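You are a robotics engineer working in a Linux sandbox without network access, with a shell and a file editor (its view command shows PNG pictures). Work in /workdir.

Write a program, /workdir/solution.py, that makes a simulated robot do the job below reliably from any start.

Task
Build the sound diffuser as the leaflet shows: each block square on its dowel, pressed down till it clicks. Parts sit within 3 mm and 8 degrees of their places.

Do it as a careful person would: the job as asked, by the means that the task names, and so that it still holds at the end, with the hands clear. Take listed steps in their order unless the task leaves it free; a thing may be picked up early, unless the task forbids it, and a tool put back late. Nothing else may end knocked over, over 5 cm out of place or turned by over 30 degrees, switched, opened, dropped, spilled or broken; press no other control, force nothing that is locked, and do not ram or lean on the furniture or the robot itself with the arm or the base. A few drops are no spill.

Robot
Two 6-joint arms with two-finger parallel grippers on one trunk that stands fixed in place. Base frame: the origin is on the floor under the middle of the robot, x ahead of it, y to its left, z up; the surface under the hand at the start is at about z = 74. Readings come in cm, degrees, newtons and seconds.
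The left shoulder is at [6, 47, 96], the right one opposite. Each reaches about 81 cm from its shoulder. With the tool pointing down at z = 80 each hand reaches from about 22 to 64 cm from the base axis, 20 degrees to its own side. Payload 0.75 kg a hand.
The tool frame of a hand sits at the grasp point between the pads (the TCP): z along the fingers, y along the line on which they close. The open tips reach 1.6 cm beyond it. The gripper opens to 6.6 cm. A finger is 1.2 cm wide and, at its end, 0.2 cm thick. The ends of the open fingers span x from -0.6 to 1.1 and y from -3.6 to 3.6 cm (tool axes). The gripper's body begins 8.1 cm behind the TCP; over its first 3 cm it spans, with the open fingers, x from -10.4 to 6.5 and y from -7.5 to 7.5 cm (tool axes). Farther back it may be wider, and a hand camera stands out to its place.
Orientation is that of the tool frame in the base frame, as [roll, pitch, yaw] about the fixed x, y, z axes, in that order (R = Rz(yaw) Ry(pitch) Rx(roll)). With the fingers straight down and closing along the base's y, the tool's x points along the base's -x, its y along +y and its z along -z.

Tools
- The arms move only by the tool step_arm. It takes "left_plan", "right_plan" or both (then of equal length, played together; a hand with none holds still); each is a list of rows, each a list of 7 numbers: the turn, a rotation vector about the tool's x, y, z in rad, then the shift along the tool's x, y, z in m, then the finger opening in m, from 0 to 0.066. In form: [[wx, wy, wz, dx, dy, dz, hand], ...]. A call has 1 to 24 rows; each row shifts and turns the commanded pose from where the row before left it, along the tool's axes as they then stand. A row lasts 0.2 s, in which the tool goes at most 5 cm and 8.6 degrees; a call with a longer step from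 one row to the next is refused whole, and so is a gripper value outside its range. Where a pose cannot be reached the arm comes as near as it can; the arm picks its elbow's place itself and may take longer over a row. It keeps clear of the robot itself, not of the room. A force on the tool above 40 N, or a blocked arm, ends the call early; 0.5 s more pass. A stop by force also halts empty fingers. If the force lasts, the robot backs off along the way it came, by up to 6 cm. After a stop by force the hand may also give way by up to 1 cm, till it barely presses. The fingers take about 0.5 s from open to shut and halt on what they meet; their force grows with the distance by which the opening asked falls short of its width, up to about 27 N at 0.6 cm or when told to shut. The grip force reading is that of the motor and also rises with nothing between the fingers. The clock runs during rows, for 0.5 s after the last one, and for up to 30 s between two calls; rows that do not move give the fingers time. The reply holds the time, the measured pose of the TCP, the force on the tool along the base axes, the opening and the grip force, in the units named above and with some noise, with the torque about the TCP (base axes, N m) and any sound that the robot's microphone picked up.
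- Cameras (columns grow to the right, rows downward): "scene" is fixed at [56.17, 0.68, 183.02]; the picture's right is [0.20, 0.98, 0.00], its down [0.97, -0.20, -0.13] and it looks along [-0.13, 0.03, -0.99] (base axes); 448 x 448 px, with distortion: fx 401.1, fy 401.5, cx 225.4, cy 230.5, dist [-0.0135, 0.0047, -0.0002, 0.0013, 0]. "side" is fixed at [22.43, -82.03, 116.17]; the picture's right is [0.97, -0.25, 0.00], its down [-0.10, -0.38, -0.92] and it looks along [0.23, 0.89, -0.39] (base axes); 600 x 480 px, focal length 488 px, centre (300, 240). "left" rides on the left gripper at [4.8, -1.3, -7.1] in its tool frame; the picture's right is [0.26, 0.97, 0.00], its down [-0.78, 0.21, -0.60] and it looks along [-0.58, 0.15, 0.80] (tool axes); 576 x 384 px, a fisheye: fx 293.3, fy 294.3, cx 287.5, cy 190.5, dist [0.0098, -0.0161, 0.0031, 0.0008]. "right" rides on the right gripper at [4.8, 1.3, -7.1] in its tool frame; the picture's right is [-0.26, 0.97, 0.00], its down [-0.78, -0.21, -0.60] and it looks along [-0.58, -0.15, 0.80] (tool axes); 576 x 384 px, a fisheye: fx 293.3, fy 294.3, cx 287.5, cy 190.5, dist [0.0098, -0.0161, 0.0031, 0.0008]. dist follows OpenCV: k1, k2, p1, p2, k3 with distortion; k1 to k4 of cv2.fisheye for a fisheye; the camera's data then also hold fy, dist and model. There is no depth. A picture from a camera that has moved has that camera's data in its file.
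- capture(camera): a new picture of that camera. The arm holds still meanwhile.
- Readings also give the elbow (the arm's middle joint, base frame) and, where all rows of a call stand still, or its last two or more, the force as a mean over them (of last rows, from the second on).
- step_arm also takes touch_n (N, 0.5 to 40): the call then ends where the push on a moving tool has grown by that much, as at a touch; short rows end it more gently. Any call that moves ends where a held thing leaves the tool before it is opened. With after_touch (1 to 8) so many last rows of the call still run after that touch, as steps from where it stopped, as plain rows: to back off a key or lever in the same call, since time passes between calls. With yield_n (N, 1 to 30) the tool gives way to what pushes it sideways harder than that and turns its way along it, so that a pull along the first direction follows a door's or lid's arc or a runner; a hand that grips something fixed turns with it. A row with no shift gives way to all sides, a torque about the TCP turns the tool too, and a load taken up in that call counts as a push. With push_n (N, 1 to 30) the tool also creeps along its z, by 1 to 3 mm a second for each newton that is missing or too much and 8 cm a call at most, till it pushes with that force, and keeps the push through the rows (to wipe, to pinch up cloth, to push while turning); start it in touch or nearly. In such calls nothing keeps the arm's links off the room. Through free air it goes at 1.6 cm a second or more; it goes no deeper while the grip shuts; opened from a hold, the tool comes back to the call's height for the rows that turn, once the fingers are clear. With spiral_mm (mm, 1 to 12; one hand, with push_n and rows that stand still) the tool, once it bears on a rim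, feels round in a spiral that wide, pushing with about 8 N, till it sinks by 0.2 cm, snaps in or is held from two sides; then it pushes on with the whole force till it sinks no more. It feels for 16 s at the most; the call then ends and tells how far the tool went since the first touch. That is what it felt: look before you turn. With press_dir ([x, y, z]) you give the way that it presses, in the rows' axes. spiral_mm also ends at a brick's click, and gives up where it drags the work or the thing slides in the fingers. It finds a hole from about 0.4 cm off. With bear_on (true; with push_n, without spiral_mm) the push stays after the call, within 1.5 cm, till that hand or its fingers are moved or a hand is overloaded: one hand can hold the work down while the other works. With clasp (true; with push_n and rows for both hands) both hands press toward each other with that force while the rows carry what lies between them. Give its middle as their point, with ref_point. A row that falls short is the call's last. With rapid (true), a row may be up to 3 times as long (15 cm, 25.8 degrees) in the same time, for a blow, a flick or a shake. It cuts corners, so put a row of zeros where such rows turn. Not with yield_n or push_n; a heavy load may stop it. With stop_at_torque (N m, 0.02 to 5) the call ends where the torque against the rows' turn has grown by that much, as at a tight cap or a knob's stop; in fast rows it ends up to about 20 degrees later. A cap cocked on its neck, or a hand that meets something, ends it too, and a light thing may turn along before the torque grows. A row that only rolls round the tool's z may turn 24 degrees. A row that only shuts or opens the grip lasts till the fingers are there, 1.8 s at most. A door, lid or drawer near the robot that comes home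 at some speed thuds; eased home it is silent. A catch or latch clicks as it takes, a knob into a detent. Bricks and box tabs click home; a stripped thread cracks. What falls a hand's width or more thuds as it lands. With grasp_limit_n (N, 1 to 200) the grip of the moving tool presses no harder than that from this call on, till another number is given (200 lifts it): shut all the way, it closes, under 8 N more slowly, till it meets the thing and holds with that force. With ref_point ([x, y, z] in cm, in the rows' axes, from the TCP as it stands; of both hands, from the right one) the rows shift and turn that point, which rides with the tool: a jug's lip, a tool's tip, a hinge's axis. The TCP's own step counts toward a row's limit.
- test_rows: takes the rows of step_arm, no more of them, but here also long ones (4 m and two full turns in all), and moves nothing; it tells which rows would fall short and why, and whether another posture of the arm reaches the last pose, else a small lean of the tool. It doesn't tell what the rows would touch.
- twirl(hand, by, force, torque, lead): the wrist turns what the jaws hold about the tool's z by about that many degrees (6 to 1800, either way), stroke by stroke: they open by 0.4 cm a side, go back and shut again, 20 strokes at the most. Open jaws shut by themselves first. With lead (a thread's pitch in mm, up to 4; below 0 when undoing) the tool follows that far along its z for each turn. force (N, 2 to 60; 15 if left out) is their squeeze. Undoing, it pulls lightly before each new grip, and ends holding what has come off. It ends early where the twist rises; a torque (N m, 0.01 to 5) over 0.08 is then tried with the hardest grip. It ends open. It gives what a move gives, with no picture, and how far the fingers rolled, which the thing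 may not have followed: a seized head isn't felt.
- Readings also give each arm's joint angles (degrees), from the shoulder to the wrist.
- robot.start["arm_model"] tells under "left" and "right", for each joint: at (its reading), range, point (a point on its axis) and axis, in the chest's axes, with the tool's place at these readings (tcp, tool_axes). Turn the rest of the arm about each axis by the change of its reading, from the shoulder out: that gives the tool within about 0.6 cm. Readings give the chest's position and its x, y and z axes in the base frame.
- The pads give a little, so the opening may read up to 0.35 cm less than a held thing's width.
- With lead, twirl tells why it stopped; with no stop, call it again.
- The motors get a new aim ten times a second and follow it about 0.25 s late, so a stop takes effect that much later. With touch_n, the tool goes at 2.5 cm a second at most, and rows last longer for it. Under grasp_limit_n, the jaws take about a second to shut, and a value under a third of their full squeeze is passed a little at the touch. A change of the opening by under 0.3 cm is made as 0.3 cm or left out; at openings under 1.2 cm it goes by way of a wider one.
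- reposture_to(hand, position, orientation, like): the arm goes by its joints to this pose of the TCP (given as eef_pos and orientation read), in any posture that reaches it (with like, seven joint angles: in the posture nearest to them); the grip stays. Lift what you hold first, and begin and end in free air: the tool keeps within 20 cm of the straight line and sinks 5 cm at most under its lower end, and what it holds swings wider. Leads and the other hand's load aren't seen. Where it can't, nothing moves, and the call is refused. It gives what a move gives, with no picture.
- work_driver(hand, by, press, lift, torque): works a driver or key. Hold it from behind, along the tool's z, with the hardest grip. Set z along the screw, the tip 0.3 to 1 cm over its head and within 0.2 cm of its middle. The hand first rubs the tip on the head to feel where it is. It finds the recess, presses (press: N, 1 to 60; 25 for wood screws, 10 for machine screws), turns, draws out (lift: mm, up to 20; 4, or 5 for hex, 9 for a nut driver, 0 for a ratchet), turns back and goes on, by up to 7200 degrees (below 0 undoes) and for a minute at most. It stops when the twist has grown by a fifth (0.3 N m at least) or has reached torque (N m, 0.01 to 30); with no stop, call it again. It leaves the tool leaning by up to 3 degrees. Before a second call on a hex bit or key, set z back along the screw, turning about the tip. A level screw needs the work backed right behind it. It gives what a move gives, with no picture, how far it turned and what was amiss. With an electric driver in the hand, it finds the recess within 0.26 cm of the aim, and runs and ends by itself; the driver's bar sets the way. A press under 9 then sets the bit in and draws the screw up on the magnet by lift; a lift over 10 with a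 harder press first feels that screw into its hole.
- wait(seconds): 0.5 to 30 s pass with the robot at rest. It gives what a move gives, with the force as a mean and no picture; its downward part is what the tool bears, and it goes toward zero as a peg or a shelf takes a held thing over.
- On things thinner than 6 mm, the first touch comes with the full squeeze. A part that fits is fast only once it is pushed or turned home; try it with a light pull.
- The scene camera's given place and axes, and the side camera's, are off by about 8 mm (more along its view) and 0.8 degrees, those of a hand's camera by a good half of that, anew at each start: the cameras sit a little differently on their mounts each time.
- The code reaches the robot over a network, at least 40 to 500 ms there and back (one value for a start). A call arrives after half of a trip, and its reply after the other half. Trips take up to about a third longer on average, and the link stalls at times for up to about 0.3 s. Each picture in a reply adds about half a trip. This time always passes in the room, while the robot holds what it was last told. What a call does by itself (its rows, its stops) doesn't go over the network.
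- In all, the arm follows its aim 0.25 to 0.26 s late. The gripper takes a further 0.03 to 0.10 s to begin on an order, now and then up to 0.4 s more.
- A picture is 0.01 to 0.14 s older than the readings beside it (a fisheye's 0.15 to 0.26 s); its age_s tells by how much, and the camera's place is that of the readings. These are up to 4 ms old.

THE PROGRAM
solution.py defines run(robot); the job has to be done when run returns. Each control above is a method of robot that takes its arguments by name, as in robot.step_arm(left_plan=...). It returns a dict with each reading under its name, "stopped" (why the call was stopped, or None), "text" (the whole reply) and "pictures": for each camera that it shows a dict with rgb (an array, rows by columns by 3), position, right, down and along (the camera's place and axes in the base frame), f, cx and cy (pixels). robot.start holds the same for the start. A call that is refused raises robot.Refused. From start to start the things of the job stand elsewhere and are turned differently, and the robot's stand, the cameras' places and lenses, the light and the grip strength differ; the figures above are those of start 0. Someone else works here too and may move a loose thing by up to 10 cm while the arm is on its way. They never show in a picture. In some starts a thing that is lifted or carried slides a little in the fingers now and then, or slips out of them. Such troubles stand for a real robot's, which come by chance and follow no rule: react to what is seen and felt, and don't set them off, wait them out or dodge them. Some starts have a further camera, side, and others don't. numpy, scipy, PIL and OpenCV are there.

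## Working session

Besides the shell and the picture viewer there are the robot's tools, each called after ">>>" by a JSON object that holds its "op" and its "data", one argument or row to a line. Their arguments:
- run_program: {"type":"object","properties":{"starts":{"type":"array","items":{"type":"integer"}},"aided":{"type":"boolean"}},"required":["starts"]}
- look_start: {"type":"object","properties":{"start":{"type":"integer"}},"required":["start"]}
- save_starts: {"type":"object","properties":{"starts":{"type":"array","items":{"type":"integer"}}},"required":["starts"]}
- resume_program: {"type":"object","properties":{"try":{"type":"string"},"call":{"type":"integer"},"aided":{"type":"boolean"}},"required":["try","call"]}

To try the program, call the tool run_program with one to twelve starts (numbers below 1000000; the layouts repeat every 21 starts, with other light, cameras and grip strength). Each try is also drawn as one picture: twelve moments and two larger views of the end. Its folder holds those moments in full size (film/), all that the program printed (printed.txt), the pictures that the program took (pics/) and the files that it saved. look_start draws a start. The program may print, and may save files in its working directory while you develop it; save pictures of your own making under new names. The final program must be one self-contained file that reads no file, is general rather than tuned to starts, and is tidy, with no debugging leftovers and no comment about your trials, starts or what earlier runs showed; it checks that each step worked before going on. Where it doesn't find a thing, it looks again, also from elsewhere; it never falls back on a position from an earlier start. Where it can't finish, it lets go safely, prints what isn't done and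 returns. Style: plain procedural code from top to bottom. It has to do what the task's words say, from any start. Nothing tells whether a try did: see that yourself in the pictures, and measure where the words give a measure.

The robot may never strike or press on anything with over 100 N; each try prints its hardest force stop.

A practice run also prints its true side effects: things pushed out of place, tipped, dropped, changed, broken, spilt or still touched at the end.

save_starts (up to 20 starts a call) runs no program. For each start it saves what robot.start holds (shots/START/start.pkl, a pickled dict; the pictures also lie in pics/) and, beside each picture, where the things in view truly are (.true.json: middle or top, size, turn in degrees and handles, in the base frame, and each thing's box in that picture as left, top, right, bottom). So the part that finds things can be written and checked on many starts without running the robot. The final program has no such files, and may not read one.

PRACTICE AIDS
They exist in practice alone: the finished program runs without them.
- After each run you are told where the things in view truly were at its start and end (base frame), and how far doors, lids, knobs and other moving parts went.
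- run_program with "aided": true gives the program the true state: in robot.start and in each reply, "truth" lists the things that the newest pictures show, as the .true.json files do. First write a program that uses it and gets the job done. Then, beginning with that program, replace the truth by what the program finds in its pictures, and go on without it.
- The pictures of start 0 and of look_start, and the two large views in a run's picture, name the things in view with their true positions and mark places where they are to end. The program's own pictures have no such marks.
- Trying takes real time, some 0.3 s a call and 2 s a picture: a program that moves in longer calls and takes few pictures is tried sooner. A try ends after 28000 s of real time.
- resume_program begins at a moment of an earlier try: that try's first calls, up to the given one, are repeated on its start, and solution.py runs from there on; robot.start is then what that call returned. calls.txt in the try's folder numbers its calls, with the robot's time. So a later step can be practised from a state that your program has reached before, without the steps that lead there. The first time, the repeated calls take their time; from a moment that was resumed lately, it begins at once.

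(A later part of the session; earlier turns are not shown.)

>>> {"op": "run_program", "data": {
  "starts": [224,225,226,227,228,229,230,231,232,233,234,235]
}}

```text
start 224: the program ran to its end; ended at 1070 s after 834 calls; force stops 0; side effects: none; picture: runs/025_start224/film.png
truly, at the start (base frame, cm): diffuser board middle [46.1, -3.6, 74.6], turned -99.0 degrees; cream diffuser block middle [39.5, 13.6, 75.2], turned 91.0 degrees; cream diffuser block middle [37.2, -25.9, 75.2], turned -85.0 degrees; cream diffuser block middle [36.5, -19.0, 75.2], turned 91.0 degrees; cream diffuser block middle [71.6, -29.9, 75.2], turned -47.0 degrees; orange diffuser block middle [53.0, 20.4, 76.0], turned 177.0 degrees; orange diffuser block middle [56.5, 27.6, 76.0], turned -7.0 degrees; orange diffuser block middle [30.7, 27.7, 76.0], turned 113.0 degrees; orange diffuser block middle [30.0, -14.1, 76.0], turned -106.0 degrees; teal diffuser block middle [39.8, 22.9, 76.0], turned 3.0 degrees; teal diffuser block middle [51.2, -20.8, 76.0], turned 179.0 degrees; teal diffuser block middle [60.5, 18.2, 76.0], turned 78.0 degrees; teal diffuser block middle [29.5, -35.6, 76.0], turned 99.0 degrees; brown diffuser block middle [72.9, 29.4, 76.0], turned 98.0 degrees; brown diffuser block middle [39.6, 33.6, 76.0], turned -157.0 degrees; brown diffuser block middle [46.2, -32.1, 76.0], turned 83.0 degrees
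truly, at the end (base frame, cm): diffuser board middle [46.3, -4.5, 74.6], turned -99.0 degrees; cream diffuser block middle [39.8, 2.9, 76.5], turned 171.0 degrees; cream diffuser block middle [38.5, -5.4, 76.5], turned -9.0 degrees; cream diffuser block middle [51.6, -3.2, 76.5], turned 82.0 degrees; cream diffuser block middle [42.0, -10.2, 76.5], turned -10.0 degrees; orange diffuser block middle [43.3, -1.9, 77.7], turned 170.0 degrees; orange diffuser block middle [50.3, -11.5, 77.7], turned -100.0 degrees; orange diffuser block middle [37.8, -9.5, 77.7], turned 171.0 degrees; orange diffuser block middle [48.1, 1.6, 77.7], turned -99.0 degrees; teal diffuser block middle [39.2, -1.3, 79.0], turned 171.0 degrees; teal diffuser block middle [52.3, 0.9, 79.0], turned -99.0 degrees; teal diffuser block middle [46.1, -10.9, 79.0], turned 171.0 degrees; teal diffuser block middle [42.7, -6.1, 79.0], turned -99.0 degrees; brown diffuser block middle [44.0, 2.2, 80.2], turned 81.0 degrees; brown diffuser block middle [47.5, -2.6, 80.2], turned 81.0 degrees; brown diffuser block middle [51.0, -7.4, 80.2], turned -99.0 degrees
all blocks have clicked home
setbacks 3 clock 1070.0 looks 187 home 15

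start 225: the program ran to its end; ended at 1417 s after 854 calls; force stops 0; side effects: none; picture: runs/025_start225/film.png
truly, at the start (base frame, cm): diffuser board middle [46.9, 6.3, 74.6], turned -79.0 degrees; cream diffuser block middle [36.1, 40.2, 75.2], turned -102.0 degrees; cream diffuser block middle [46.0, -25.1, 75.2], turned -32.0 degrees; cream diffuser block middle [34.2, -15.7, 75.2], turned -177.0 degrees; cream diffuser block middle [35.7, -24.3, 75.2], turned -179.0 degrees; orange diffuser block middle [49.9, 25.5, 76.0], turned 19.0 degrees; orange diffuser block middle [32.4, 24.2, 76.0], turned 69.0 degrees; orange diffuser block middle [40.3, 24.3, 76.0], turned -56.0 degrees; orange diffuser block middle [42.3, -16.2, 76.0], turned -21.0 degrees; teal diffuser block middle [44.6, 34.6, 76.0], turned -99.0 degrees; teal diffuser block middle [55.6, -24.8, 76.0], turned 122.0 degrees; teal diffuser block middle [67.1, 36.6, 76.0], turned 25.0 degrees; teal diffuser block middle [55.0, -10.1, 76.0], turned -20.0 degrees; brown diffuser block middle [56.8, 24.1, 79.0], turned -101.0 degrees; brown diffuser block middle [58.8, 31.6, 79.0], turned -91.0 degrees; brown diffuser block middle [67.7, -18.8, 76.0], turned 139.0 degrees
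truly, at the end (base frame, cm): diffuser board middle [46.3, 6.2, 74.6], turned -79.0 degrees; cream diffuser block middle [44.2, -0.6, 76.5], turned -169.0 degrees; cream diffuser block middle [37.7, 11.0, 76.5], turned 11.0 degrees; cream diffuser block middle [50.9, 9.3, 76.5], turned -79.0 degrees; cream diffuser block middle [39.3, 2.7, 76.5], turned 101.0 degrees; orange diffuser block middle [46.0, 12.6, 77.7], turned 102.0 degrees; orange diffuser block middle [52.5, 1.0, 77.7], turned 101.0 degrees; orange diffuser block middle [42.6, 7.6, 77.7], turned 100.0 degrees; orange diffuser block middle [40.1, -1.4, 77.7], turned -79.0 degrees; teal diffuser block middle [43.4, 3.5, 79.0], turned 101.0 degrees; teal diffuser block middle [48.4, 0.2, 79.0], turned -169.0 degrees; teal diffuser block middle [38.5, 6.8, 79.0], turned -169.0 degrees; teal diffuser block middle [50.1, 13.4, 79.0], turned -169.0 degrees; brown diffuser block middle [46.8, 8.4, 80.2], turned 101.0 degrees; brown diffuser block middle [51.7, 5.1, 80.2], turned -79.0 degrees; brown diffuser block middle [41.8, 11.8, 80.2], turned 11.0 degrees
all blocks have clicked home
setbacks 1 clock 1416.0 looks 184 home 15

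start 226: the program ran to its end; ended at 1032 s after 876 calls; force stops 2, the hardest at 43 N; side effects: none; picture: runs/025_start226/film.png
truly, at the start (base frame, cm): diffuser board middle [44.5, 2.0, 74.6], turned -90.0 degrees; cream diffuser block middle [31.9, 18.9, 75.2], turned 77.0 degrees; cream diffuser block middle [28.1, 2.5, 75.2], turned -83.0 degrees; cream diffuser block middle [39.8, -28.0, 75.2], turned -148.0 degrees; cream diffuser block middle [37.0, -12.6, 75.2], turned 176.0 degrees; orange diffuser block middle [54.8, 18.7, 76.0], turned -135.0 degrees; orange diffuser block middle [28.7, 31.5, 76.0], turned 83.0 degrees; orange diffuser block middle [40.3, 34.2, 76.0], turned -70.0 degrees; orange diffuser block middle [39.9, -20.0, 76.0], turned 169.0 degrees; teal diffuser block middle [52.2, -12.0, 76.0], turned 156.0 degrees; teal diffuser block middle [28.8, -30.4, 76.0], turned 75.0 degrees; teal diffuser block middle [63.2, 30.2, 76.0], turned 162.0 degrees; teal diffuser block middle [30.3, -18.1, 76.0], turned -95.0 degrees; brown diffuser block middle [42.9, 24.9, 76.0], turned -169.0 degrees; brown diffuser block middle [50.8, 35.2, 76.0], turned 58.0 degrees; brown diffuser block middle [53.8, -23.1, 76.0], turned -170.0 degrees
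truly, at the end (base frame, cm): diffuser board middle [43.9, 0.8, 74.6], turned -84.0 degrees; cream diffuser block middle [48.7, 3.4, 76.5], turned -173.0 degrees; cream diffuser block middle [36.6, -2.1, 76.5], turned -174.0 degrees; cream diffuser block middle [35.7, 6.3, 76.5], turned 6.0 degrees; cream diffuser block middle [41.3, -5.8, 76.5], turned -174.0 degrees; orange diffuser block middle [40.4, 2.5, 77.7], turned -172.0 degrees; orange diffuser block middle [49.6, -4.9, 77.7], turned 96.0 degrees; orange diffuser block middle [44.1, 7.2, 77.7], turned 96.0 degrees; orange diffuser block middle [37.1, -6.3, 77.7], turned -85.0 degrees; teal diffuser block middle [36.2, 2.1, 79.0], turned -171.0 degrees; teal diffuser block middle [45.4, -5.4, 79.0], turned -85.0 degrees; teal diffuser block middle [48.3, 7.6, 79.0], turned -174.0 degrees; teal diffuser block middle [40.8, -1.6, 79.0], turned -174.0 degrees; brown diffuser block middle [49.2, -0.7, 80.2], turned 95.0 degrees; brown diffuser block middle [44.5, 3.0, 80.2], turned 96.0 degrees; brown diffuser block middle [39.9, 6.7, 80.2], turned -174.0 degrees
not done: the orange block in row 4, column 4
last setback: the right arm was stopped
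setbacks 3 clock 1031.6 looks 180 home 14

start 227: the program ran to its end; ended at 1000 s after 810 calls; force stops 0; side effects: none; picture: runs/025_start227/film.png
truly, at the start (base frame, cm): diffuser board middle [49.5, 2.0, 74.6], turned -90.0 degrees; cream diffuser block middle [57.2, 29.4, 75.2], turned 57.0 degrees; cream diffuser block middle [31.8, 6.0, 75.2], turned -175.0 degrees; cream diffuser block middle [32.9, -13.7, 75.2], turned 174.0 degrees; cream diffuser block middle [31.7, -2.2, 75.2], turned -59.0 degrees; orange diffuser block middle [51.1, 20.8, 76.0], turned -79.0 degrees; orange diffuser block middle [34.0, 15.2, 76.0], turned -80.0 degrees; orange diffuser block middle [42.8, 16.8, 76.0], turned -100.0 degrees; orange diffuser block middle [31.8, -22.6, 76.0], turned 135.0 degrees; teal diffuser block middle [47.5, 29.2, 76.0], turned -13.0 degrees; teal diffuser block middle [49.1, -13.8, 76.0], turned 46.0 degrees; teal diffuser block middle [59.8, 37.7, 76.0], turned -4.0 degrees; teal diffuser block middle [54.3, -23.4, 76.0], turned -80.0 degrees; brown diffuser block middle [42.1, 39.8, 76.0], turned -143.0 degrees; brown diffuser block middle [66.6, 29.4, 76.0], turned 73.0 degrees; brown diffuser block middle [43.7, -27.9, 76.0], turned -176.0 degrees
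truly, at the end (base frame, cm): diffuser board middle [48.9, 1.7, 74.6], turned -91.0 degrees; cream diffuser block middle [41.6, 8.1, 76.5], turned -92.0 degrees; cream diffuser block middle [54.1, 3.6, 76.5], turned 178.0 degrees; cream diffuser block middle [41.4, -0.3, 76.5], turned 178.0 degrees; cream diffuser block middle [45.5, -4.6, 76.5], turned -91.0 degrees; orange diffuser block middle [41.3, -4.5, 77.7], turned 178.0 degrees; orange diffuser block middle [50.0, 7.9, 77.7], turned 178.0 degrees; orange diffuser block middle [45.7, 3.8, 77.7], turned 178.0 degrees; orange diffuser block middle [53.9, -4.8, 77.7], turned 178.0 degrees; teal diffuser block middle [54.2, 7.8, 79.0], turned 89.0 degrees; teal diffuser block middle [49.7, -4.7, 79.0], turned -92.0 degrees; teal diffuser block middle [41.5, 3.9, 79.0], turned 178.0 degrees; teal diffuser block middle [45.6, -0.4, 79.0], turned -91.0 degrees; brown diffuser block middle [49.9, 3.7, 80.2], turned 178.0 degrees; brown diffuser block middle [45.8, 8.0, 80.2], turned 89.0 degrees; brown diffuser block middle [54.0, -0.6, 80.2], turned -91.0 degrees
all blocks have clicked home
setbacks 1 clock 1000.1 looks 177 home 15

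start 228: the program ran to its end; ended at 1128 s after 853 calls; force stops 0; side effects: none; picture: runs/025_start228/film.png
truly, at the start (base frame, cm): diffuser board middle [49.5, 12.0, 74.6], turned -90.0 degrees; cream diffuser block middle [57.0, 36.3, 75.2], turned 99.0 degrees; cream diffuser block middle [46.6, -12.3, 75.2], turned 45.0 degrees; cream diffuser block middle [56.2, -17.2, 75.2], turned 171.0 degrees; cream diffuser block middle [51.7, -2.9, 75.2], turned -137.0 degrees; orange diffuser block middle [45.3, 35.6, 76.0], turned 85.0 degrees; orange diffuser block middle [31.3, 3.6, 76.0], turned 80.0 degrees; orange diffuser block middle [32.3, 37.7, 76.0], turned -165.0 degrees; orange diffuser block middle [58.4, -6.9, 76.0], turned -95.0 degrees; teal diffuser block middle [67.1, 37.8, 76.0], turned -58.0 degrees; teal diffuser block middle [32.1, 17.4, 76.0], turned -6.0 degrees; teal diffuser block middle [37.2, 29.5, 76.0], turned -150.0 degrees; teal diffuser block middle [31.7, -7.1, 76.0], turned -48.0 degrees; brown diffuser block middle [55.1, 26.8, 76.0], turned 148.0 degrees; brown diffuser block middle [55.8, 47.9, 76.0], turned 168.0 degrees; brown diffuser block middle [41.6, -1.2, 76.0], turned 162.0 degrees
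truly, at the end (base frame, cm): diffuser board middle [49.2, 11.8, 74.6], turned -90.0 degrees; cream diffuser block middle [54.3, 13.9, 76.5], turned -90.0 degrees; cream diffuser block middle [41.7, 9.7, 76.5], turned 3.0 degrees; cream diffuser block middle [45.9, 5.5, 76.5], turned -91.0 degrees; cream diffuser block middle [41.7, 18.1, 76.5], turned 90.0 degrees; orange diffuser block middle [54.3, 5.5, 77.7], turned 90.0 degrees; orange diffuser block middle [50.1, 18.1, 77.7], turned 89.0 degrees; orange diffuser block middle [45.9, 13.9, 77.7], turned 180.0 degrees; orange diffuser block middle [41.7, 5.5, 77.7], turned -90.0 degrees; teal diffuser block middle [41.7, 13.9, 79.0], turned 180.0 degrees; teal diffuser block middle [45.9, 9.7, 79.0], turned 180.0 degrees; teal diffuser block middle [54.3, 18.1, 79.0], turned 180.0 degrees; teal diffuser block middle [50.1, 5.5, 79.0], turned -91.0 degrees; brown diffuser block middle [50.1, 13.9, 80.2], turned 90.0 degrees; brown diffuser block middle [54.3, 9.7, 80.2], turned 90.0 degrees; brown diffuser block middle [45.9, 18.1, 80.2], turned 91.0 degrees
all blocks have clicked home
setbacks None clock 1127.3 looks 184 home 15

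start 229: the program ran to its end; ended at 1184 s after 829 calls; force stops 0; side effects: none; picture: runs/025_start229/film.png
truly, at the start (base frame, cm): diffuser board middle [49.5, 12.0, 74.6], turned -90.0 degrees; cream diffuser block middle [50.4, 26.5, 75.2], turned 104.0 degrees; cream diffuser block middle [44.9, -13.1, 75.2], turned 161.0 degrees; cream diffuser block middle [31.0, -12.4, 75.2], turned -56.0 degrees; cream diffuser block middle [32.6, 7.9, 75.2], turned -166.0 degrees; orange diffuser block middle [59.1, 36.8, 76.0], turned 162.0 degrees; orange diffuser block middle [71.3, 41.9, 76.0], turned 93.0 degrees; orange diffuser block middle [58.8, 26.4, 76.0], turned -67.0 degrees; orange diffuser block middle [58.8, -7.2, 76.0], turned -121.0 degrees; teal diffuser block middle [29.7, 45.1, 76.0], turned -2.0 degrees; teal diffuser block middle [44.0, -3.1, 76.0], turned 163.0 degrees; teal diffuser block middle [39.8, 45.8, 76.0], turned 77.0 degrees; teal diffuser block middle [36.4, -19.8, 76.0], turned 82.0 degrees; brown diffuser block middle [50.0, 47.2, 76.0], turned -35.0 degrees; brown diffuser block middle [36.3, 30.2, 76.0], turned 101.0 degrees; brown diffuser block middle [34.1, -2.8, 76.0], turned 87.0 degrees
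truly, at the end (base frame, cm): diffuser board middle [49.4, 11.5, 74.6], turned -90.0 degrees; cream diffuser block middle [54.5, 13.6, 76.5], turned -90.0 degrees; cream diffuser block middle [41.9, 17.8, 76.5], turned 179.0 degrees; cream diffuser block middle [41.9, 9.4, 76.5], turned 0.0 degrees; cream diffuser block middle [46.1, 5.2, 76.5], turned 90.0 degrees; orange diffuser block middle [54.5, 5.2, 77.7], turned -180.0 degrees; orange diffuser block middle [46.1, 13.6, 77.7], turned 180.0 degrees; orange diffuser block middle [50.3, 17.8, 77.7], turned 90.0 degrees; orange diffuser block middle [41.9, 5.2, 77.7], turned -90.0 degrees; teal diffuser block middle [54.5, 17.8, 79.0], turned 91.0 degrees; teal diffuser block middle [41.9, 13.6, 79.0], turned 180.0 degrees; teal diffuser block middle [46.1, 9.4, 79.0], turned 178.0 degrees; teal diffuser block middle [50.3, 5.2, 79.0], turned -90.0 degrees; brown diffuser block middle [50.3, 13.6, 80.2], turned 91.0 degrees; brown diffuser block middle [54.5, 9.4, 80.2], turned -179.0 degrees; brown diffuser block middle [46.1, 17.8, 80.2], turned 179.0 degrees
all blocks have clicked home
setbacks None clock 1183.0 looks 187 home 15

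start 230: the program ran to its end; ended at 1222 s after 826 calls; force stops 0; side effects: none; picture: runs/025_start230/film.png
truly, at the start (base frame, cm): diffuser board middle [49.5, -3.0, 74.6], turned -90.0 degrees; cream diffuser block middle [33.1, 15.8, 75.2], turned 98.0 degrees; cream diffuser block middle [31.8, 8.6, 75.2], turned -67.0 degrees; cream diffuser block middle [31.4, -8.8, 75.2], turned 133.0 degrees; cream diffuser block middle [51.0, -29.3, 75.2], turned -28.0 degrees; orange diffuser block middle [30.2, 28.7, 76.0], turned 102.0 degrees; orange diffuser block middle [40.5, 12.4, 76.0], turned -121.0 degrees; orange diffuser block middle [65.0, 22.5, 76.0], turned 66.0 degrees; orange diffuser block middle [58.7, -18.4, 76.0], turned 49.0 degrees; teal diffuser block middle [41.6, 34.6, 76.0], turned -110.0 degrees; teal diffuser block middle [69.5, -31.4, 76.0], turned 93.0 degrees; teal diffuser block middle [57.4, 34.5, 76.0], turned 159.0 degrees; teal diffuser block middle [42.4, -20.7, 76.0], turned 164.0 degrees; brown diffuser block middle [54.3, 18.7, 76.0], turned -129.0 degrees; brown diffuser block middle [42.7, 22.2, 76.0], turned -134.0 degrees; brown diffuser block middle [33.2, -29.9, 76.0], turned -170.0 degrees
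truly, at the end (base frame, cm): diffuser board middle [49.3, -3.0, 74.6], turned -90.0 degrees; cream diffuser block middle [41.8, 3.3, 76.5], turned -180.0 degrees; cream diffuser block middle [54.4, -0.9, 76.5], turned 180.0 degrees; cream diffuser block middle [46.0, -9.3, 76.5], turned 0.0 degrees; cream diffuser block middle [41.8, -5.1, 76.5], turned -180.0 degrees; orange diffuser block middle [46.0, -0.9, 77.7], turned 180.0 degrees; orange diffuser block middle [50.2, 3.3, 77.7], turned 180.0 degrees; orange diffuser block middle [41.8, -9.3, 77.7], turned -180.0 degrees; orange diffuser block middle [54.4, -9.3, 77.7], turned -180.0 degrees; teal diffuser block middle [54.4, 3.3, 79.0], turned 90.0 degrees; teal diffuser block middle [46.0, -5.1, 79.0], turned 89.0 degrees; teal diffuser block middle [50.2, -9.3, 79.0], turned 0.0 degrees; teal diffuser block middle [41.8, -0.9, 79.0], turned -180.0 degrees; brown diffuser block middle [46.0, 3.3, 80.2], turned 90.0 degrees; brown diffuser block middle [50.2, -0.9, 80.2], turned 90.0 degrees; brown diffuser block middle [54.4, -5.1, 80.2], turned -180.0 degrees
all blocks have clicked home
setbacks None clock 1221.1 looks 185 home 15

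start 231: the program ran to its end; ended at 1056 s after 864 calls; force stops 0; side effects: none; picture: runs/025_start231/film.png
truly, at the start (base frame, cm): diffuser board middle [42.7, 4.4, 74.6], turned 87.0 degrees; cream diffuser block middle [35.7, 18.4, 75.2], turned -78.0 degrees; cream diffuser block middle [33.8, -11.7, 75.2], turned -101.0 degrees; cream diffuser block middle [34.9, -29.9, 75.2], turned 162.0 degrees; cream diffuser block middle [47.6, -28.6, 75.2], turned 134.0 degrees; orange diffuser block middle [34.1, 26.0, 76.0], turned -125.0 degrees; orange diffuser block middle [56.0, 21.7, 76.0], turned 171.0 degrees; orange diffuser block middle [44.7, 22.9, 76.0], turned -23.0 degrees; orange diffuser block middle [44.7, -11.0, 76.0], turned 59.0 degrees; teal diffuser block middle [56.9, 33.9, 76.0], turned -8.0 degrees; teal diffuser block middle [33.4, -20.4, 76.0], turned -67.0 degrees; teal diffuser block middle [61.1, 10.5, 76.0], turned 64.0 degrees; teal diffuser block middle [71.2, -25.0, 76.0], turned -13.0 degrees; brown diffuser block middle [58.9, -7.9, 76.0], turned 55.0 degrees; brown diffuser block middle [34.3, 36.1, 76.0], turned 130.0 degrees; brown diffuser block middle [48.9, -19.6, 76.0], turned 24.0 degrees
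truly, at the end (base frame, cm): diffuser board middle [42.6, 4.3, 74.6], turned 87.0 degrees; cream diffuser block middle [50.2, 5.9, 76.5], turned 176.0 degrees; cream diffuser block middle [49.8, -2.4, 76.5], turned 87.0 degrees; cream diffuser block middle [37.4, 2.4, 76.5], turned -94.0 degrees; cream diffuser block middle [46.2, 10.4, 76.5], turned -93.0 degrees; orange diffuser block middle [45.8, 2.0, 77.7], turned 87.0 degrees; orange diffuser block middle [41.4, -2.0, 77.7], turned 176.0 degrees; orange diffuser block middle [50.4, 10.1, 77.7], turned 87.0 degrees; orange diffuser block middle [37.9, 10.8, 77.7], turned 87.0 degrees; teal diffuser block middle [46.0, 6.2, 79.0], turned 87.0 degrees; teal diffuser block middle [50.0, 1.7, 79.0], turned -94.0 degrees; teal diffuser block middle [42.0, 10.6, 79.0], turned 177.0 degrees; teal diffuser block middle [37.2, -1.8, 79.0], turned 177.0 degrees; brown diffuser block middle [37.6, 6.6, 80.2], turned 87.0 degrees; brown diffuser block middle [41.6, 2.2, 80.2], turned 177.0 degrees; brown diffuser block middle [45.6, -2.2, 80.2], turned -93.0 degrees
all blocks have clicked home
setbacks None clock 1055.5 looks 193 home 15

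start 232: the program ran to its end; ended at 1106 s after 904 calls; force stops 0; side effects: none; picture: runs/025_start232/film.png
truly, at the start (base frame, cm): diffuser board middle [39.4, -4.1, 74.6], turned -92.0 degrees; cream diffuser block middle [41.0, 14.7, 75.2], turned 27.0 degrees; cream diffuser block middle [48.6, -20.5, 75.2], turned -81.0 degrees; cream diffuser block middle [42.0, -27.2, 75.2], turned 39.0 degrees; cream diffuser block middle [31.9, -20.8, 75.2], turned -13.0 degrees; orange diffuser block middle [57.1, 9.2, 76.0], turned -73.0 degrees; orange diffuser block middle [32.7, 23.0, 76.0], turned -100.0 degrees; orange diffuser block middle [48.6, 14.9, 76.0], turned 129.0 degrees; orange diffuser block middle [61.4, -20.7, 76.0], turned 66.0 degrees; teal diffuser block middle [31.9, 15.8, 76.0], turned 14.0 degrees; teal diffuser block middle [53.0, -28.1, 76.0], turned -6.0 degrees; teal diffuser block middle [59.8, 19.8, 76.0], turned 19.0 degrees; teal diffuser block middle [57.6, -1.6, 76.0], turned 50.0 degrees; brown diffuser block middle [58.4, 32.4, 76.0], turned 103.0 degrees; brown diffuser block middle [42.6, 25.5, 76.0], turned -4.0 degrees; brown diffuser block middle [72.9, -30.3, 76.0], turned 12.0 degrees
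truly, at the end (base frame, cm): diffuser board middle [40.2, -4.5, 74.6], turned -91.0 degrees; cream diffuser block middle [32.9, 1.9, 76.5], turned -2.0 degrees; cream diffuser block middle [32.7, -6.5, 76.5], turned 179.0 degrees; cream diffuser block middle [45.3, -2.6, 76.5], turned -1.0 degrees; cream diffuser block middle [36.8, -10.8, 76.5], turned -1.0 degrees; orange diffuser block middle [32.6, -10.7, 77.7], turned 89.0 degrees; orange diffuser block middle [37.0, -2.4, 77.7], turned 179.0 degrees; orange diffuser block middle [41.2, 1.7, 77.7], turned 88.0 degrees; orange diffuser block middle [45.2, -10.9, 77.7], turned -92.0 degrees; teal diffuser block middle [45.4, 1.6, 79.0], turned 179.0 degrees; teal diffuser block middle [32.8, -2.3, 79.0], turned 179.0 degrees; teal diffuser block middle [41.0, -10.8, 79.0], turned -2.0 degrees; teal diffuser block middle [36.9, -6.6, 79.0], turned -92.0 degrees; brown diffuser block middle [41.1, -2.5, 80.2], turned 88.0 degrees; brown diffuser block middle [45.2, -6.7, 80.2], turned 89.0 degrees; brown diffuser block middle [37.0, 1.8, 80.2], turned 179.0 degrees
all blocks have clicked home
setbacks None clock 1105.9 looks 202 home 15

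start 233: the program ran to its end; ended at 1109 s after 914 calls; force stops 0; side effects: none; picture: runs/025_start233/film.png
truly, at the start (base frame, cm): diffuser board middle [49.5, 7.0, 74.6], turned -90.0 degrees; cream diffuser block middle [31.3, 5.2, 75.2], turned -10.0 degrees; cream diffuser block middle [30.7, -14.0, 75.2], turned 176.0 degrees; cream diffuser block middle [50.6, -7.4, 75.2], turned 155.0 degrees; cream diffuser block middle [33.7, -2.5, 75.2], turned -3.0 degrees; orange diffuser block middle [37.1, 35.8, 76.0], turned 161.0 degrees; orange diffuser block middle [33.5, 17.8, 76.0], turned 105.0 degrees; orange diffuser block middle [56.0, 41.8, 76.0], turned -21.0 degrees; orange diffuser block middle [58.7, -13.8, 76.0], turned -21.0 degrees; teal diffuser block middle [59.9, 22.7, 76.0], turned 73.0 degrees; teal diffuser block middle [39.4, -19.6, 76.0], turned 18.0 degrees; teal diffuser block middle [44.7, 41.4, 76.0], turned 83.0 degrees; teal diffuser block middle [40.1, -11.3, 76.0], turned -155.0 degrees; brown diffuser block middle [48.1, 25.0, 76.0], turned -39.0 degrees; brown diffuser block middle [62.8, 34.4, 76.0], turned 172.0 degrees; brown diffuser block middle [59.2, -25.7, 76.0], turned 106.0 degrees
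truly, at the end (base frame, cm): diffuser board middle [49.5, 6.6, 74.6], turned -91.0 degrees; cream diffuser block middle [54.6, 8.7, 76.5], turned 0.0 degrees; cream diffuser block middle [42.0, 4.6, 76.5], turned 90.0 degrees; cream diffuser block middle [42.1, 13.0, 76.5], turned -91.0 degrees; cream diffuser block middle [46.1, 0.4, 76.5], turned -1.0 degrees; orange diffuser block middle [50.5, 12.9, 77.7], turned 89.0 degrees; orange diffuser block middle [54.5, 0.3, 77.7], turned 180.0 degrees; orange diffuser block middle [41.9, 0.4, 77.7], turned 89.0 degrees; orange diffuser block middle [46.2, 8.8, 77.7], turned 180.0 degrees; teal diffuser block middle [42.0, 8.8, 79.0], turned 0.0 degrees; teal diffuser block middle [54.7, 12.9, 79.0], turned -1.0 degrees; teal diffuser block middle [50.3, 0.3, 79.0], turned 180.0 degrees; teal diffuser block middle [46.2, 4.6, 79.0], turned 90.0 degrees; brown diffuser block middle [54.6, 4.5, 80.2], turned 179.0 degrees; brown diffuser block middle [50.4, 8.7, 80.2], turned -1.0 degrees; brown diffuser block middle [46.3, 13.0, 80.2], turned 89.0 degrees
all blocks have clicked home
setbacks None clock 1109.1 looks 209 home 15

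start 234: the program ran to its end; ended at 1179 s after 907 calls; force stops 0; side effects: none; picture: runs/025_start234/film.png
truly, at the start (base frame, cm): diffuser board middle [40.4, -2.8, 74.6], turned 101.0 degrees; cream diffuser block middle [33.5, 16.1, 75.2], turned 12.0 degrees; cream diffuser block middle [59.1, 2.7, 75.2], turned 149.0 degrees; cream diffuser block middle [67.4, -30.8, 75.2], turned 98.0 degrees; cream diffuser block middle [59.1, -25.6, 75.2], turned -171.0 degrees; orange diffuser block middle [40.9, 30.3, 76.0], turned -31.0 degrees; orange diffuser block middle [40.8, 13.2, 76.0], turned 122.0 degrees; orange diffuser block middle [59.9, 14.1, 76.0], turned -57.0 degrees; orange diffuser block middle [45.6, -27.7, 76.0], turned 165.0 degrees; teal diffuser block middle [53.7, 35.0, 76.0], turned -3.0 degrees; teal diffuser block middle [59.2, -8.5, 76.0], turned 178.0 degrees; teal diffuser block middle [52.7, 18.1, 76.0], turned -151.0 degrees; teal diffuser block middle [58.9, -16.9, 76.0], turned 158.0 degrees; brown diffuser block middle [70.3, 27.2, 76.0], turned 69.0 degrees; brown diffuser block middle [43.1, 22.0, 76.0], turned 12.0 degrees; brown diffuser block middle [40.1, -21.4, 76.0], turned 156.0 degrees
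truly, at the end (base frame, cm): diffuser board middle [41.0, -2.8, 74.6], turned 100.0 degrees; cream diffuser block middle [48.0, 0.6, 76.5], turned 101.0 degrees; cream diffuser block middle [36.3, -5.8, 76.5], turned 100.0 degrees; cream diffuser block middle [43.1, 4.0, 76.5], turned 100.0 degrees; cream diffuser block middle [49.5, -7.7, 76.5], turned -169.0 degrees; orange diffuser block middle [47.2, 4.7, 77.7], turned -170.0 degrees; orange diffuser block middle [34.8, 2.5, 77.7], turned 99.0 degrees; orange diffuser block middle [41.2, -9.2, 77.7], turned 10.0 degrees; orange diffuser block middle [44.6, -4.3, 77.7], turned -81.0 degrees; teal diffuser block middle [38.9, 3.2, 79.0], turned -170.0 degrees; teal diffuser block middle [37.1, -9.9, 79.0], turned -169.0 degrees; teal diffuser block middle [43.8, -0.2, 79.0], turned 100.0 degrees; teal diffuser block middle [48.7, -3.5, 79.0], turned -80.0 degrees; brown diffuser block middle [35.6, -1.7, 80.2], turned 101.0 degrees; brown diffuser block middle [40.5, -5.0, 80.2], turned 99.0 degrees; brown diffuser block middle [45.3, -8.4, 80.2], turned -79.0 degrees
all blocks have clicked home
setbacks 1 clock 1178.2 looks 200 home 15

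start 235: the program ran to its end; ended at 1296 s after 858 calls; force stops 0; side effects: none; picture: runs/025_start235/film.png
truly, at the start (base frame, cm): diffuser board middle [49.5, 7.0, 74.6], turned -90.0 degrees; cream diffuser block middle [48.7, 33.1, 75.2], turned 120.0 degrees; cream diffuser block middle [57.0, -10.9, 75.2], turned -152.0 degrees; cream diffuser block middle [32.5, 6.8, 75.2], turned 57.0 degrees; cream diffuser block middle [43.8, -8.6, 75.2], turned -127.0 degrees; orange diffuser block middle [39.7, 30.9, 76.0], turned 151.0 degrees; orange diffuser block middle [32.0, 14.7, 76.0], turned -124.0 degrees; orange diffuser block middle [31.5, 39.4, 76.0], turned 30.0 degrees; orange diffuser block middle [32.4, -4.9, 76.0], turned -18.0 degrees; teal diffuser block middle [48.0, 21.7, 77.7], turned -95.0 degrees; teal diffuser block middle [47.0, -19.9, 76.0], turned -150.0 degrees; teal diffuser block middle [39.5, 22.8, 76.0], turned 155.0 degrees; teal diffuser block middle [35.0, -14.7, 76.0], turned 19.0 degrees; brown diffuser block middle [58.5, 28.1, 76.0], turned 156.0 degrees; brown diffuser block middle [60.5, 40.3, 76.0], turned -124.0 degrees; brown diffuser block middle [58.5, -18.3, 76.0], turned 2.0 degrees
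truly, at the end (base frame, cm): diffuser board middle [49.8, 7.6, 74.6], turned -90.0 degrees; cream diffuser block middle [54.9, 9.7, 76.5], turned 90.0 degrees; cream diffuser block middle [42.3, 13.9, 76.5], turned -1.0 degrees; cream diffuser block middle [46.5, 1.3, 76.5], turned 180.0 degrees; cream diffuser block middle [42.3, 5.5, 76.5], turned -90.0 degrees; orange diffuser block middle [46.5, 9.7, 77.7], turned -180.0 degrees; orange diffuser block middle [42.3, 1.3, 77.7], turned 89.0 degrees; orange diffuser block middle [54.9, 1.3, 77.7], turned -179.0 degrees; orange diffuser block middle [50.7, 13.9, 77.7], turned 180.0 degrees; teal diffuser block middle [50.7, 1.3, 79.0], turned 0.0 degrees; teal diffuser block middle [42.3, 9.7, 79.0], turned -180.0 degrees; teal diffuser block middle [54.9, 13.9, 79.0], turned 179.0 degrees; teal diffuser block middle [46.5, 5.5, 79.0], turned 180.0 degrees; brown diffuser block middle [50.7, 9.7, 80.2], turned 90.0 degrees; brown diffuser block middle [54.9, 5.5, 80.2], turned 90.0 degrees; brown diffuser block middle [46.5, 13.9, 80.2], turned 90.0 degrees
all blocks have clicked home
setbacks 4 clock 1295.2 looks 196 home 15
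```

```bash
cd /workdir && python3 ev.py runs/025_* 2>&1 | head -60; grep -n "SETBACK\|EXCEPTION" runs/025_*/out.txt | head -40
```

```text
025_start224 | setbacks 3 clock 1070.0 looks 187 home 15 |  | slips 0 hauls 1 seeks 1 noclick 1
       {'the cream block is not as it was': 1, 'the block has slid in the fingers': 2}
025_start225 | setbacks 1 clock 1416.0 looks 184 home 15 |  | slips 1 hauls 1 seeks 1 noclick 2
       {'the right arm was stopped': 1}
025_start226 | setbacks 3 clock 1031.6 looks 180 home 14 |  | slips 0 hauls 0 seeks 1 noclick 2
       {'the cream block is not as it was': 1, 'the right arm was stopped': 2}
025_start227 | setbacks 1 clock 1000.1 looks 177 home 15 |  | slips 0 hauls 1 seeks 1 noclick 1
       {'the cream block is not as it was': 1}
025_start228 | setbacks None clock 1127.3 looks 184 home 15 |  | slips 0 hauls 0 seeks 1 noclick 1
025_start229 | setbacks None clock 1183.0 looks 187 home 15 |  | slips 0 hauls 1 seeks 0 noclick 1
025_start230 | setbacks None clock 1221.1 looks 185 home 15 |  | slips 0 hauls 2 seeks 0 noclick 1
025_start231 | setbacks None clock 1055.5 looks 193 home 15 |  | slips 0 hauls 1 seeks 0 noclick 0
025_start232 | setbacks None clock 1105.9 looks 202 home 15 |  | slips 0 hauls 0 seeks 0 noclick 0
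025_start233 | setbacks None clock 1109.1 looks 209 home 15 |  | slips 0 hauls 0 seeks 0 noclick 2
025_start234 | setbacks 1 clock 1178.2 looks 200 home 15 |  | slips 0 hauls 1 seeks 0 noclick 1
       {'the teal block is not as it was': 1}
025_start235 | setbacks 4 clock 1295.2 looks 196 home 15 |  | slips 2 hauls 0 seeks 2 noclick 0
       {'the cream block is not as it was': 1, 'the block has slid in the fingers': 1, 'the left arm was stopped': 2}
runs/025_start224/out.txt:108:SETBACK the cream block is not as it was 153.4
runs/025_start224/out.txt:239:SETBACK the block has slid in the fingers 299.6
runs/025_start224/out.txt:254:SETBACK the block has slid in the fingers 305.8
runs/025_start225/out.txt:754:SETBACK the right arm was stopped 1260.9
runs/025_start226/out.txt:154:SETBACK the cream block is not as it was 137.8
runs/025_start226/out.txt:394:SETBACK the right arm was stopped 450.5
runs/025_start226/out.txt:407:SETBACK the right arm was stopped 478.5
runs/025_start227/out.txt:64:SETBACK the cream block is not as it was 90.4
runs/025_start234/out.txt:422:SETBACK the teal block is not as it was 575.2
runs/025_start235/out.txt:32:SETBACK the cream block is not as it was 55.7
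runs/025_start235/out.txt:74:SETBACK the block has slid in the fingers 114.9
runs/025_start235/out.txt:81:SETBACK the left arm was stopped 120.7
runs/025_start235/out.txt:667:SETBACK the left arm was stopped 1040.7
```

```bash
cd /workdir && grep -n "FETCH\|press\|twist\|SETBACK\|no click\|SQUARE\|level" runs/025_start226/out.txt | cut -c1-200 | head -150
```

```text
30:  FETCH (0, 1) cream [32.44 19.04 75.25] [ 0. -0.  1.] cost 3.3 left grip [-0.01  0.    0.87] [ 0.41  0.   -0.91] [-0.91  0.   -0.41] onward 3.2 clock 50.6
115:    level 1.3 foot [ 1.53 -2.16 13.81] [ 0.6 -2.   6.7] False 0
118:    press 8 z 77.31 [-1.9  2.9  8. ] 0
119:    press 14 z 77.33 [ 2.1 -2.1 15.7] 0
121:    press 20 z 77.21 [ 3.6 -1.9 19. ] 1
124:  FETCH (3, 2) cream [28.58  2.59 75.25] [0. 0. 1.] cost 3.0 left grip [0.35 0.   0.8 ] [ 0.  0. -1.] [-1.  0. -0.] onward 3.0 clock 94.2
141:    level 1.3 foot [-0.14 -0.33  5.16] [ 2.7 -2.8  0.5] True 0
142:    press 8 z 77.39 [ 3.9 -5.2 13.8] 0
143:    press 14 z 77.35 [-0.4  2.1 15.8] 0
145:    press 20 z 77.26 [ 4.1 -4.5 19.7] 1
148:  FETCH (2, 3) cream [ 40.48 -28.2   75.25] [-0.  0.  1.] cost 3.0 right grip [0.35 0.   0.8 ] [ 0.  0. -1.] [-1.  0. -0.] onward 3.0 clock 126.2
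154:SETBACK the cream block is not as it was 137.8
156:  FETCH (2, 3) cream [ 37.6  -12.58  75.25] [-0.  0.  1.] cost 3.0 right grip [0.35 0.   0.8 ] [ 0.  0. -1.] [-1.  0. -0.] onward 3.0 clock 139.7
173:    level 2.5 foot [-1.11 -2.38 15.75] [-3.9 -5.2  0.6] True 0
182:    level 1.3 foot [ 1.5   1.13 14.31] [-0.6 -1.5  7.2] False 0
184:    press 8 z 77.56 [ 2.5  3.  12.4] 0
186:    press 14 z 77.47 [ 2.1  3.9 15.7] 1
189:  FETCH (3, 0) cream [ 45.12 -24.53  75.25] [-0.  0.  1.] cost 5.2 right grip [0.   0.01 1.07] [-0.   -0.41 -0.91] [ 0.    0.91 -0.41] onward 3.0 clock 177.5
207:    level 1.3 foot [-1.25 -0.8   4.76] [-3.  -4.7  1.7] True 0
208:    press 8 z 77.92 [ 2.7  5.  10.1] 0
210:    press 14 z 77.82 [-2.1 -2.2 16.7] 1
213:  FETCH (0, 3) orange [28.82 31.83 76.  ] [0.11 0.99 0.  ] cost 2.5 left grip [ 0.32 -0.    2.26] [-0.71  0.   -0.71] [ 0.71 -0.   -0.71] onward 0.2 clock 208.8
240:    level 1.3 foot [ 1.29 -1.67  9.21] [ 0.1 -0.5  1.8] True 0
241:    press 8 z 80.42 [ 5.4 -2.2 10.4] 0
243:    press 14 z 80.28 [ 1.  -0.6 14.1] 1
246:  FETCH (2, 1) orange [55.31 19.08 76.  ] [-0.7  -0.71 -0.  ] cost 2.6 left grip [ 0.45 -0.    2.2 ] [-0.82  0.   -0.57] [ 0.57 -0.   -0.82] onward 0.0 clock 253.9
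263:    level 2.5 foot [-0.24 -0.71 17.92] [-2.5  4.5  1.6] True 0
274:    level 1.3 foot [ 0.44 -1.06  6.87] [-2.3  3.4  1.3] True 0
275:    press 8 z 80.35 [ 0.4 -2.6 12.9] 0
276:    press 14 z 80.35 [ 0.6 -1.6 17.2] 0
278:    press 20 z 80.01 [ 3.6 -2.  18.5] 1
281:  FETCH (1, 0) orange [40.51 34.6  76.  ] [ 0.34 -0.94 -0.  ] cost 4.1 left grip [ 0.45 -0.    2.2 ] [-0.82  0.   -0.57] [ 0.57 -0.   -0.82] onward 0.0 clock 293.9
298:    level 5.0 foot [ 0.    0.6  44.06] [ 1.  -1.1  0.5] True 0
303:    level 2.5 foot [-1.21 -0.04 17.97] [-1.7  0.5  2.1] True 0
308:    level 1.3 foot [-2.06  0.91  2.84] [-5.1  1.8  1.4] True 0
309:    press 8 z 80.56 [ 1.8 -0.8 10.6] 0
311:    press 14 z 80.45 [ 2.8 -3.8 15.3] 1
314:  FETCH (3, 3) orange [ 40.41 -20.14  76.  ] [-0.98  0.18 -0.  ] cost 2.6 right grip [ 0.45 -0.    2.2 ] [-0.82  0.   -0.57] [ 0.57 -0.   -0.82] onward 0.1 clock 336.7
339:    level 2.5 foot [-3.73 -2.7  15.04] [-2.6 -2.2  0.5] True 0
348:    level 1.3 foot [-0.95 -1.57  2.79] [-3.3 -2.6  1.6] True 0
349:    press 8 z 80.05 [ 2.2  2.8 12.9] 0
350:    press 14 z 80.07 [ 2.   2.2 17.8] 0
351:    press 20 z 80.06 [ 2.6  4.1 22.8] 0
355:    no click [0.53 0.93 2.09]
360:    twist -1.1 [1.   0.99 1.   0.99 0.99 0.89 0.99 0.12 0.16]
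362:    press 12 z 81.99 [ 1.9  0.7 18.1] 0
363:    press 20 z 81.99 [ 3.9  3.5 26.1] 0
364:    press 26 z 81.99 [ 2.4  1.8 32.4] 0
365:    press 31 z 81.99 [ 0.  -0.9 32.9] 0
366:    press 35 z 82.00 [ 3.   2.8 40.8] 0
370:    twist -1.6 [0.99 0.99 0.99 0.99 0.99 0.8  1.   0.12 0.17]
371:    press 12 z 81.95 [ 1.   0.4 18.1] 0
372:    press 20 z 81.96 [ 0.9 -1.7 21.7] 0
373:    press 26 z 81.94 [ 3.4  3.4 31. ] 0
374:    press 31 z 81.94 [ 0.9 -1.6 32. ] 0
375:    press 35 z 81.95 [ 3.6  2.  37.8] 0
379:    twist -1.4 [1.   1.   1.   1.   1.   1.   1.   0.11 0.15]
380:    press 12 z 81.94 [ 1.8  2.1 17.1] 0
381:    press 20 z 81.94 [ 0.2 -1.3 22.8] 0
382:    press 26 z 81.94 [ 4.7  5.2 32.1] 0
383:    press 31 z 81.94 [ 4.1  2.9 35.3] 0
384:    press 35 z 81.95 [ 3.7  3.2 39.2] 0
388:    twist -1.3 [0.99 1.   0.99 1.   0.99 1.   0.99 0.11 0.22]
389:    press 12 z 82.09 [ 0.1  0.  14.7] 0
390:    press 20 z 82.09 [ 1.4  1.8 21.4] 0
391:    press 26 z 82.08 [-0.8 -3.  25.9] 0
392:    press 31 z 82.09 [ 5.5  3.  35.9] 0
394:SETBACK the right arm was stopped 450.5
402:    twist -1.7 [0.97 0.97 0.97 0.97 0.97 0.12 0.93 0.16 0.17]
403:    press 12 z 81.94 [ 2.   1.5 21.5] 0
404:    press 20 z 81.94 [ 1.5  0.5 29.8] 0
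405:    press 26 z 81.95 [ 0.7  0.6 35.8] 0
407:SETBACK the right arm was stopped 478.5
409:  FETCH (0, 0) teal [63.62 30.62 76.  ] [-0.95  0.3  -0.  ] cost 6.0 left grip [-0.86  0.   -0.16] [ 0.97 -0.   -0.22] [ 0.22 -0.    0.97] onward 0.0 clock 481.8
426:  FETCH (0, 0) teal [31.82 35.8  76.  ] [ 0.86  0.51 -0.  ] cost 1.9 left grip [-0.32  0.    2.36] [ 0.71  0.   -0.71] [-0.71  0.   -0.71] onward 0.0 clock 510.9
447:    level 5.0 foot [ 1.6  -0.74 44.47] [ 1.3 -1.   0.7] True 0
460:    level 2.5 foot [-0.36  1.05 16.85] [ 1.4 -1.5  1.2] True 0
465:    level 1.3 foot [0.42 0.34 5.64] [-1.9  5.9  0.4] True 0
466:    press 8 z 81.59 [ 0.3  0.7 13.8] 0
468:    press 14 z 81.52 [ 5.1 -5.7 15. ] 1
471:  FETCH (1, 3) teal [ 29.07 -30.61  76.  ] [ 0.38  0.92 -0.  ] cost 4.0 right grip [-0.58  0.    3.36] [ 0.91  0.   -0.42] [-0.42  0.   -0.91] onward 0.0 clock 568.3
491:    level 5.0 foot [-1.89 -0.12 44.15] [-1.7 -2.1  0.6] True 0
496:    level 2.5 foot [ 0.78  0.19 18.03] [-3.4 -2.4  0.4] True 0
505:    level 1.3 foot [-0.62 -0.66  5.45] [-4.2 -1.3  0.8] True 0
506:    press 8 z 82.81 [ 4.3  2.5 11. ] 0
508:    press 14 z 82.74 [ 3.6  4.3 15.3] 1
511:  FETCH (2, 2) teal [ 30.47 -18.23  76.  ] [-0.08 -1.    0.  ] cost 2.0 right grip [-0.32  0.    3.51] [ 0.71  0.   -0.71] [-0.71  0.   -0.71] onward 0.2 clock 619.5
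532:    level 7.5 foot [ 0.9   0.76 69.07] [-0.3  1.6  1. ] True 0
545:    level 5.0 foot [ 0.65 -1.25 42.2 ] [ 0.1 -1.3  0.8] True 0
550:    level 2.5 foot [ 1.17  0.34 17.57] [-0.3 -1.1  1.6] True 0
555:    level 1.3 foot [0.4  0.66 6.75] [-0.5 -0.3  1.6] True 0
556:    press 8 z 82.67 [ 1.7  0.4 13. ] 0
557:    press 14 z 82.67 [ 0.5  2.5 15.8] 0
559:    press 20 z 82.54 [ 1.2  3.4 23.6] 1
562:  FETCH (3, 1) teal [ 52.66 -11.95  76.  ] [-0.91  0.4  -0.  ] cost 8.7 right grip [-0.8   0.   -0.35] [ 1. -0. -0.] [ 0. -0.  1.] onward 0.0 clock 686.1
578:  FETCH (3, 1) teal [ 37.06 -20.04  76.  ] [-0.88  0.48 -0.  ] cost 1.8 right grip [-0.32  0.    0.81] [ 0.71  0.   -0.71] [-0.71  0.   -0.71] onward 0.0 clock 705.9
610:    level 7.5 foot [-0.56 -0.9  67.02] [-1.8 -3.9  0.9] True 0
615:    level 5.0 foot [-0.91  0.24 43.  ] [-0.3  1.1  0.7] True 0
620:    level 2.5 foot [ 0.75  2.08 24.29] [-0.7 -1.5  6.3] False 0
633:    level 2.5 foot [-1.32  0.33 16.87] [-1.8 -4.9  0.8] True 1
642:    level 1.3 foot [ 1.87  1.84 12.66] [-3.  -4.1  9.5] False 0
645:    press 8 z 80.32 [-0.5 -3.4 11.9] 0
646:    press 14 z 80.31 [ 1.2  2.  17.2] 0
647:    press 20 z 80.32 [ 0.6 -0.2 21.3] 0
651:    no click [0.16 0.8  5.24]
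656:    twist 3.3 [0.86 0.88 0.86 0.88 0.86 0.89 0.12 0.12 0.07]
657:    press 12 z 84.43 [-2.6 -3.5 13.5] 0
659:    press 20 z 84.33 [ 4.3  5.3 24.3] 1
661:  FETCH (0, 2) brown [43.02 25.06 76.  ] [-0.98 -0.2  -0.  ] cost 2.1 left grip [-0.32  0.    3.61] [ 0.71  0.   -0.71] [-0.71  0.   -0.71] onward 0.9 clock 805.7
679:    level 7.5 foot [-0.14  1.58 66.33] [-5.1  4.5 -0.7] True 0
684:    level 5.0 foot [-0.    0.36 43.61] [-6.4  5.4 -0.7] True 0
689:    level 2.5 foot [-0.   -0.47 18.53] [-2.3  1.4  0.7] True 0
694:    level 1.3 foot [ 0.   -0.48  7.24] [ 2.  -1.4  0.8] True 0
695:    press 8 z 84.18 [-1.1  1.6 11.4] 0
697:    press 14 z 84.09 [ 3.7 -3.4 14.6] 1
700:  FETCH (1, 1) brown [51.08 35.56 76.  ] [0.53 0.85 0.  ] cost 2.2 left grip [ 0.32 -0.    3.61] [-0.71  0.   -0.71] [ 0.71 -0.   -0.71] onward 0.4 clock 865.7
725:    level 10.0 foot [-0.65  0.02 93.15] [1. 0. 1.] True 0
749:    level 7.5 foot [-0.52 -1.2  67.17] [ 0.4 -0.2  1.7] True 0
788:    level 5.0 foot [ 1.74 -2.87 44.17] [ 1.6 -0.9  2.1] True 0
808:    level 2.5 foot [-1.17 -1.47 18.98] [ 0.1 -1.3  0.3] True 0
813:    level 1.3 foot [-1.04 -0.43  7.8 ] [-3.1  0.8  1.9] True 0
815:    press 8 z 83.71 [ 3.9 -3.9  9.9] 1
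819:  FETCH (2, 0) brown [ 54.27 -23.18  76.  ] [-0.99 -0.17  0.  ] cost 2.5 right grip [-0.32  0.    3.61] [ 0.71  0.   -0.71] [-0.71  0.   -0.71] onward 0.3 clock 942.9
841:    level 10.0 foot [-1.21  0.93 92.6 ] [-0.8  1.3  0.8] True 0
846:    level 7.5 foot [-0.54  2.33 67.62] [0.4 0.7 0.7] True 0
856:    level 5.0 foot [-0.44  3.7  45.65] [ 0.5 -0.3 -0.5] True 0
865:    level 2.5 foot [ 1.03  0.46 17.34] [-0.7 -0.6 -0.4] True 0
870:    level 1.3 foot [ 0.07 -0.43  5.74] [-1.6 -7.5  0.1] True 0
871:    press 8 z 84.35 [ 0.8  0.4 11.3] 0
873:    press 14 z 84.37 [ 2.1 -1.9 15.8] 1
```

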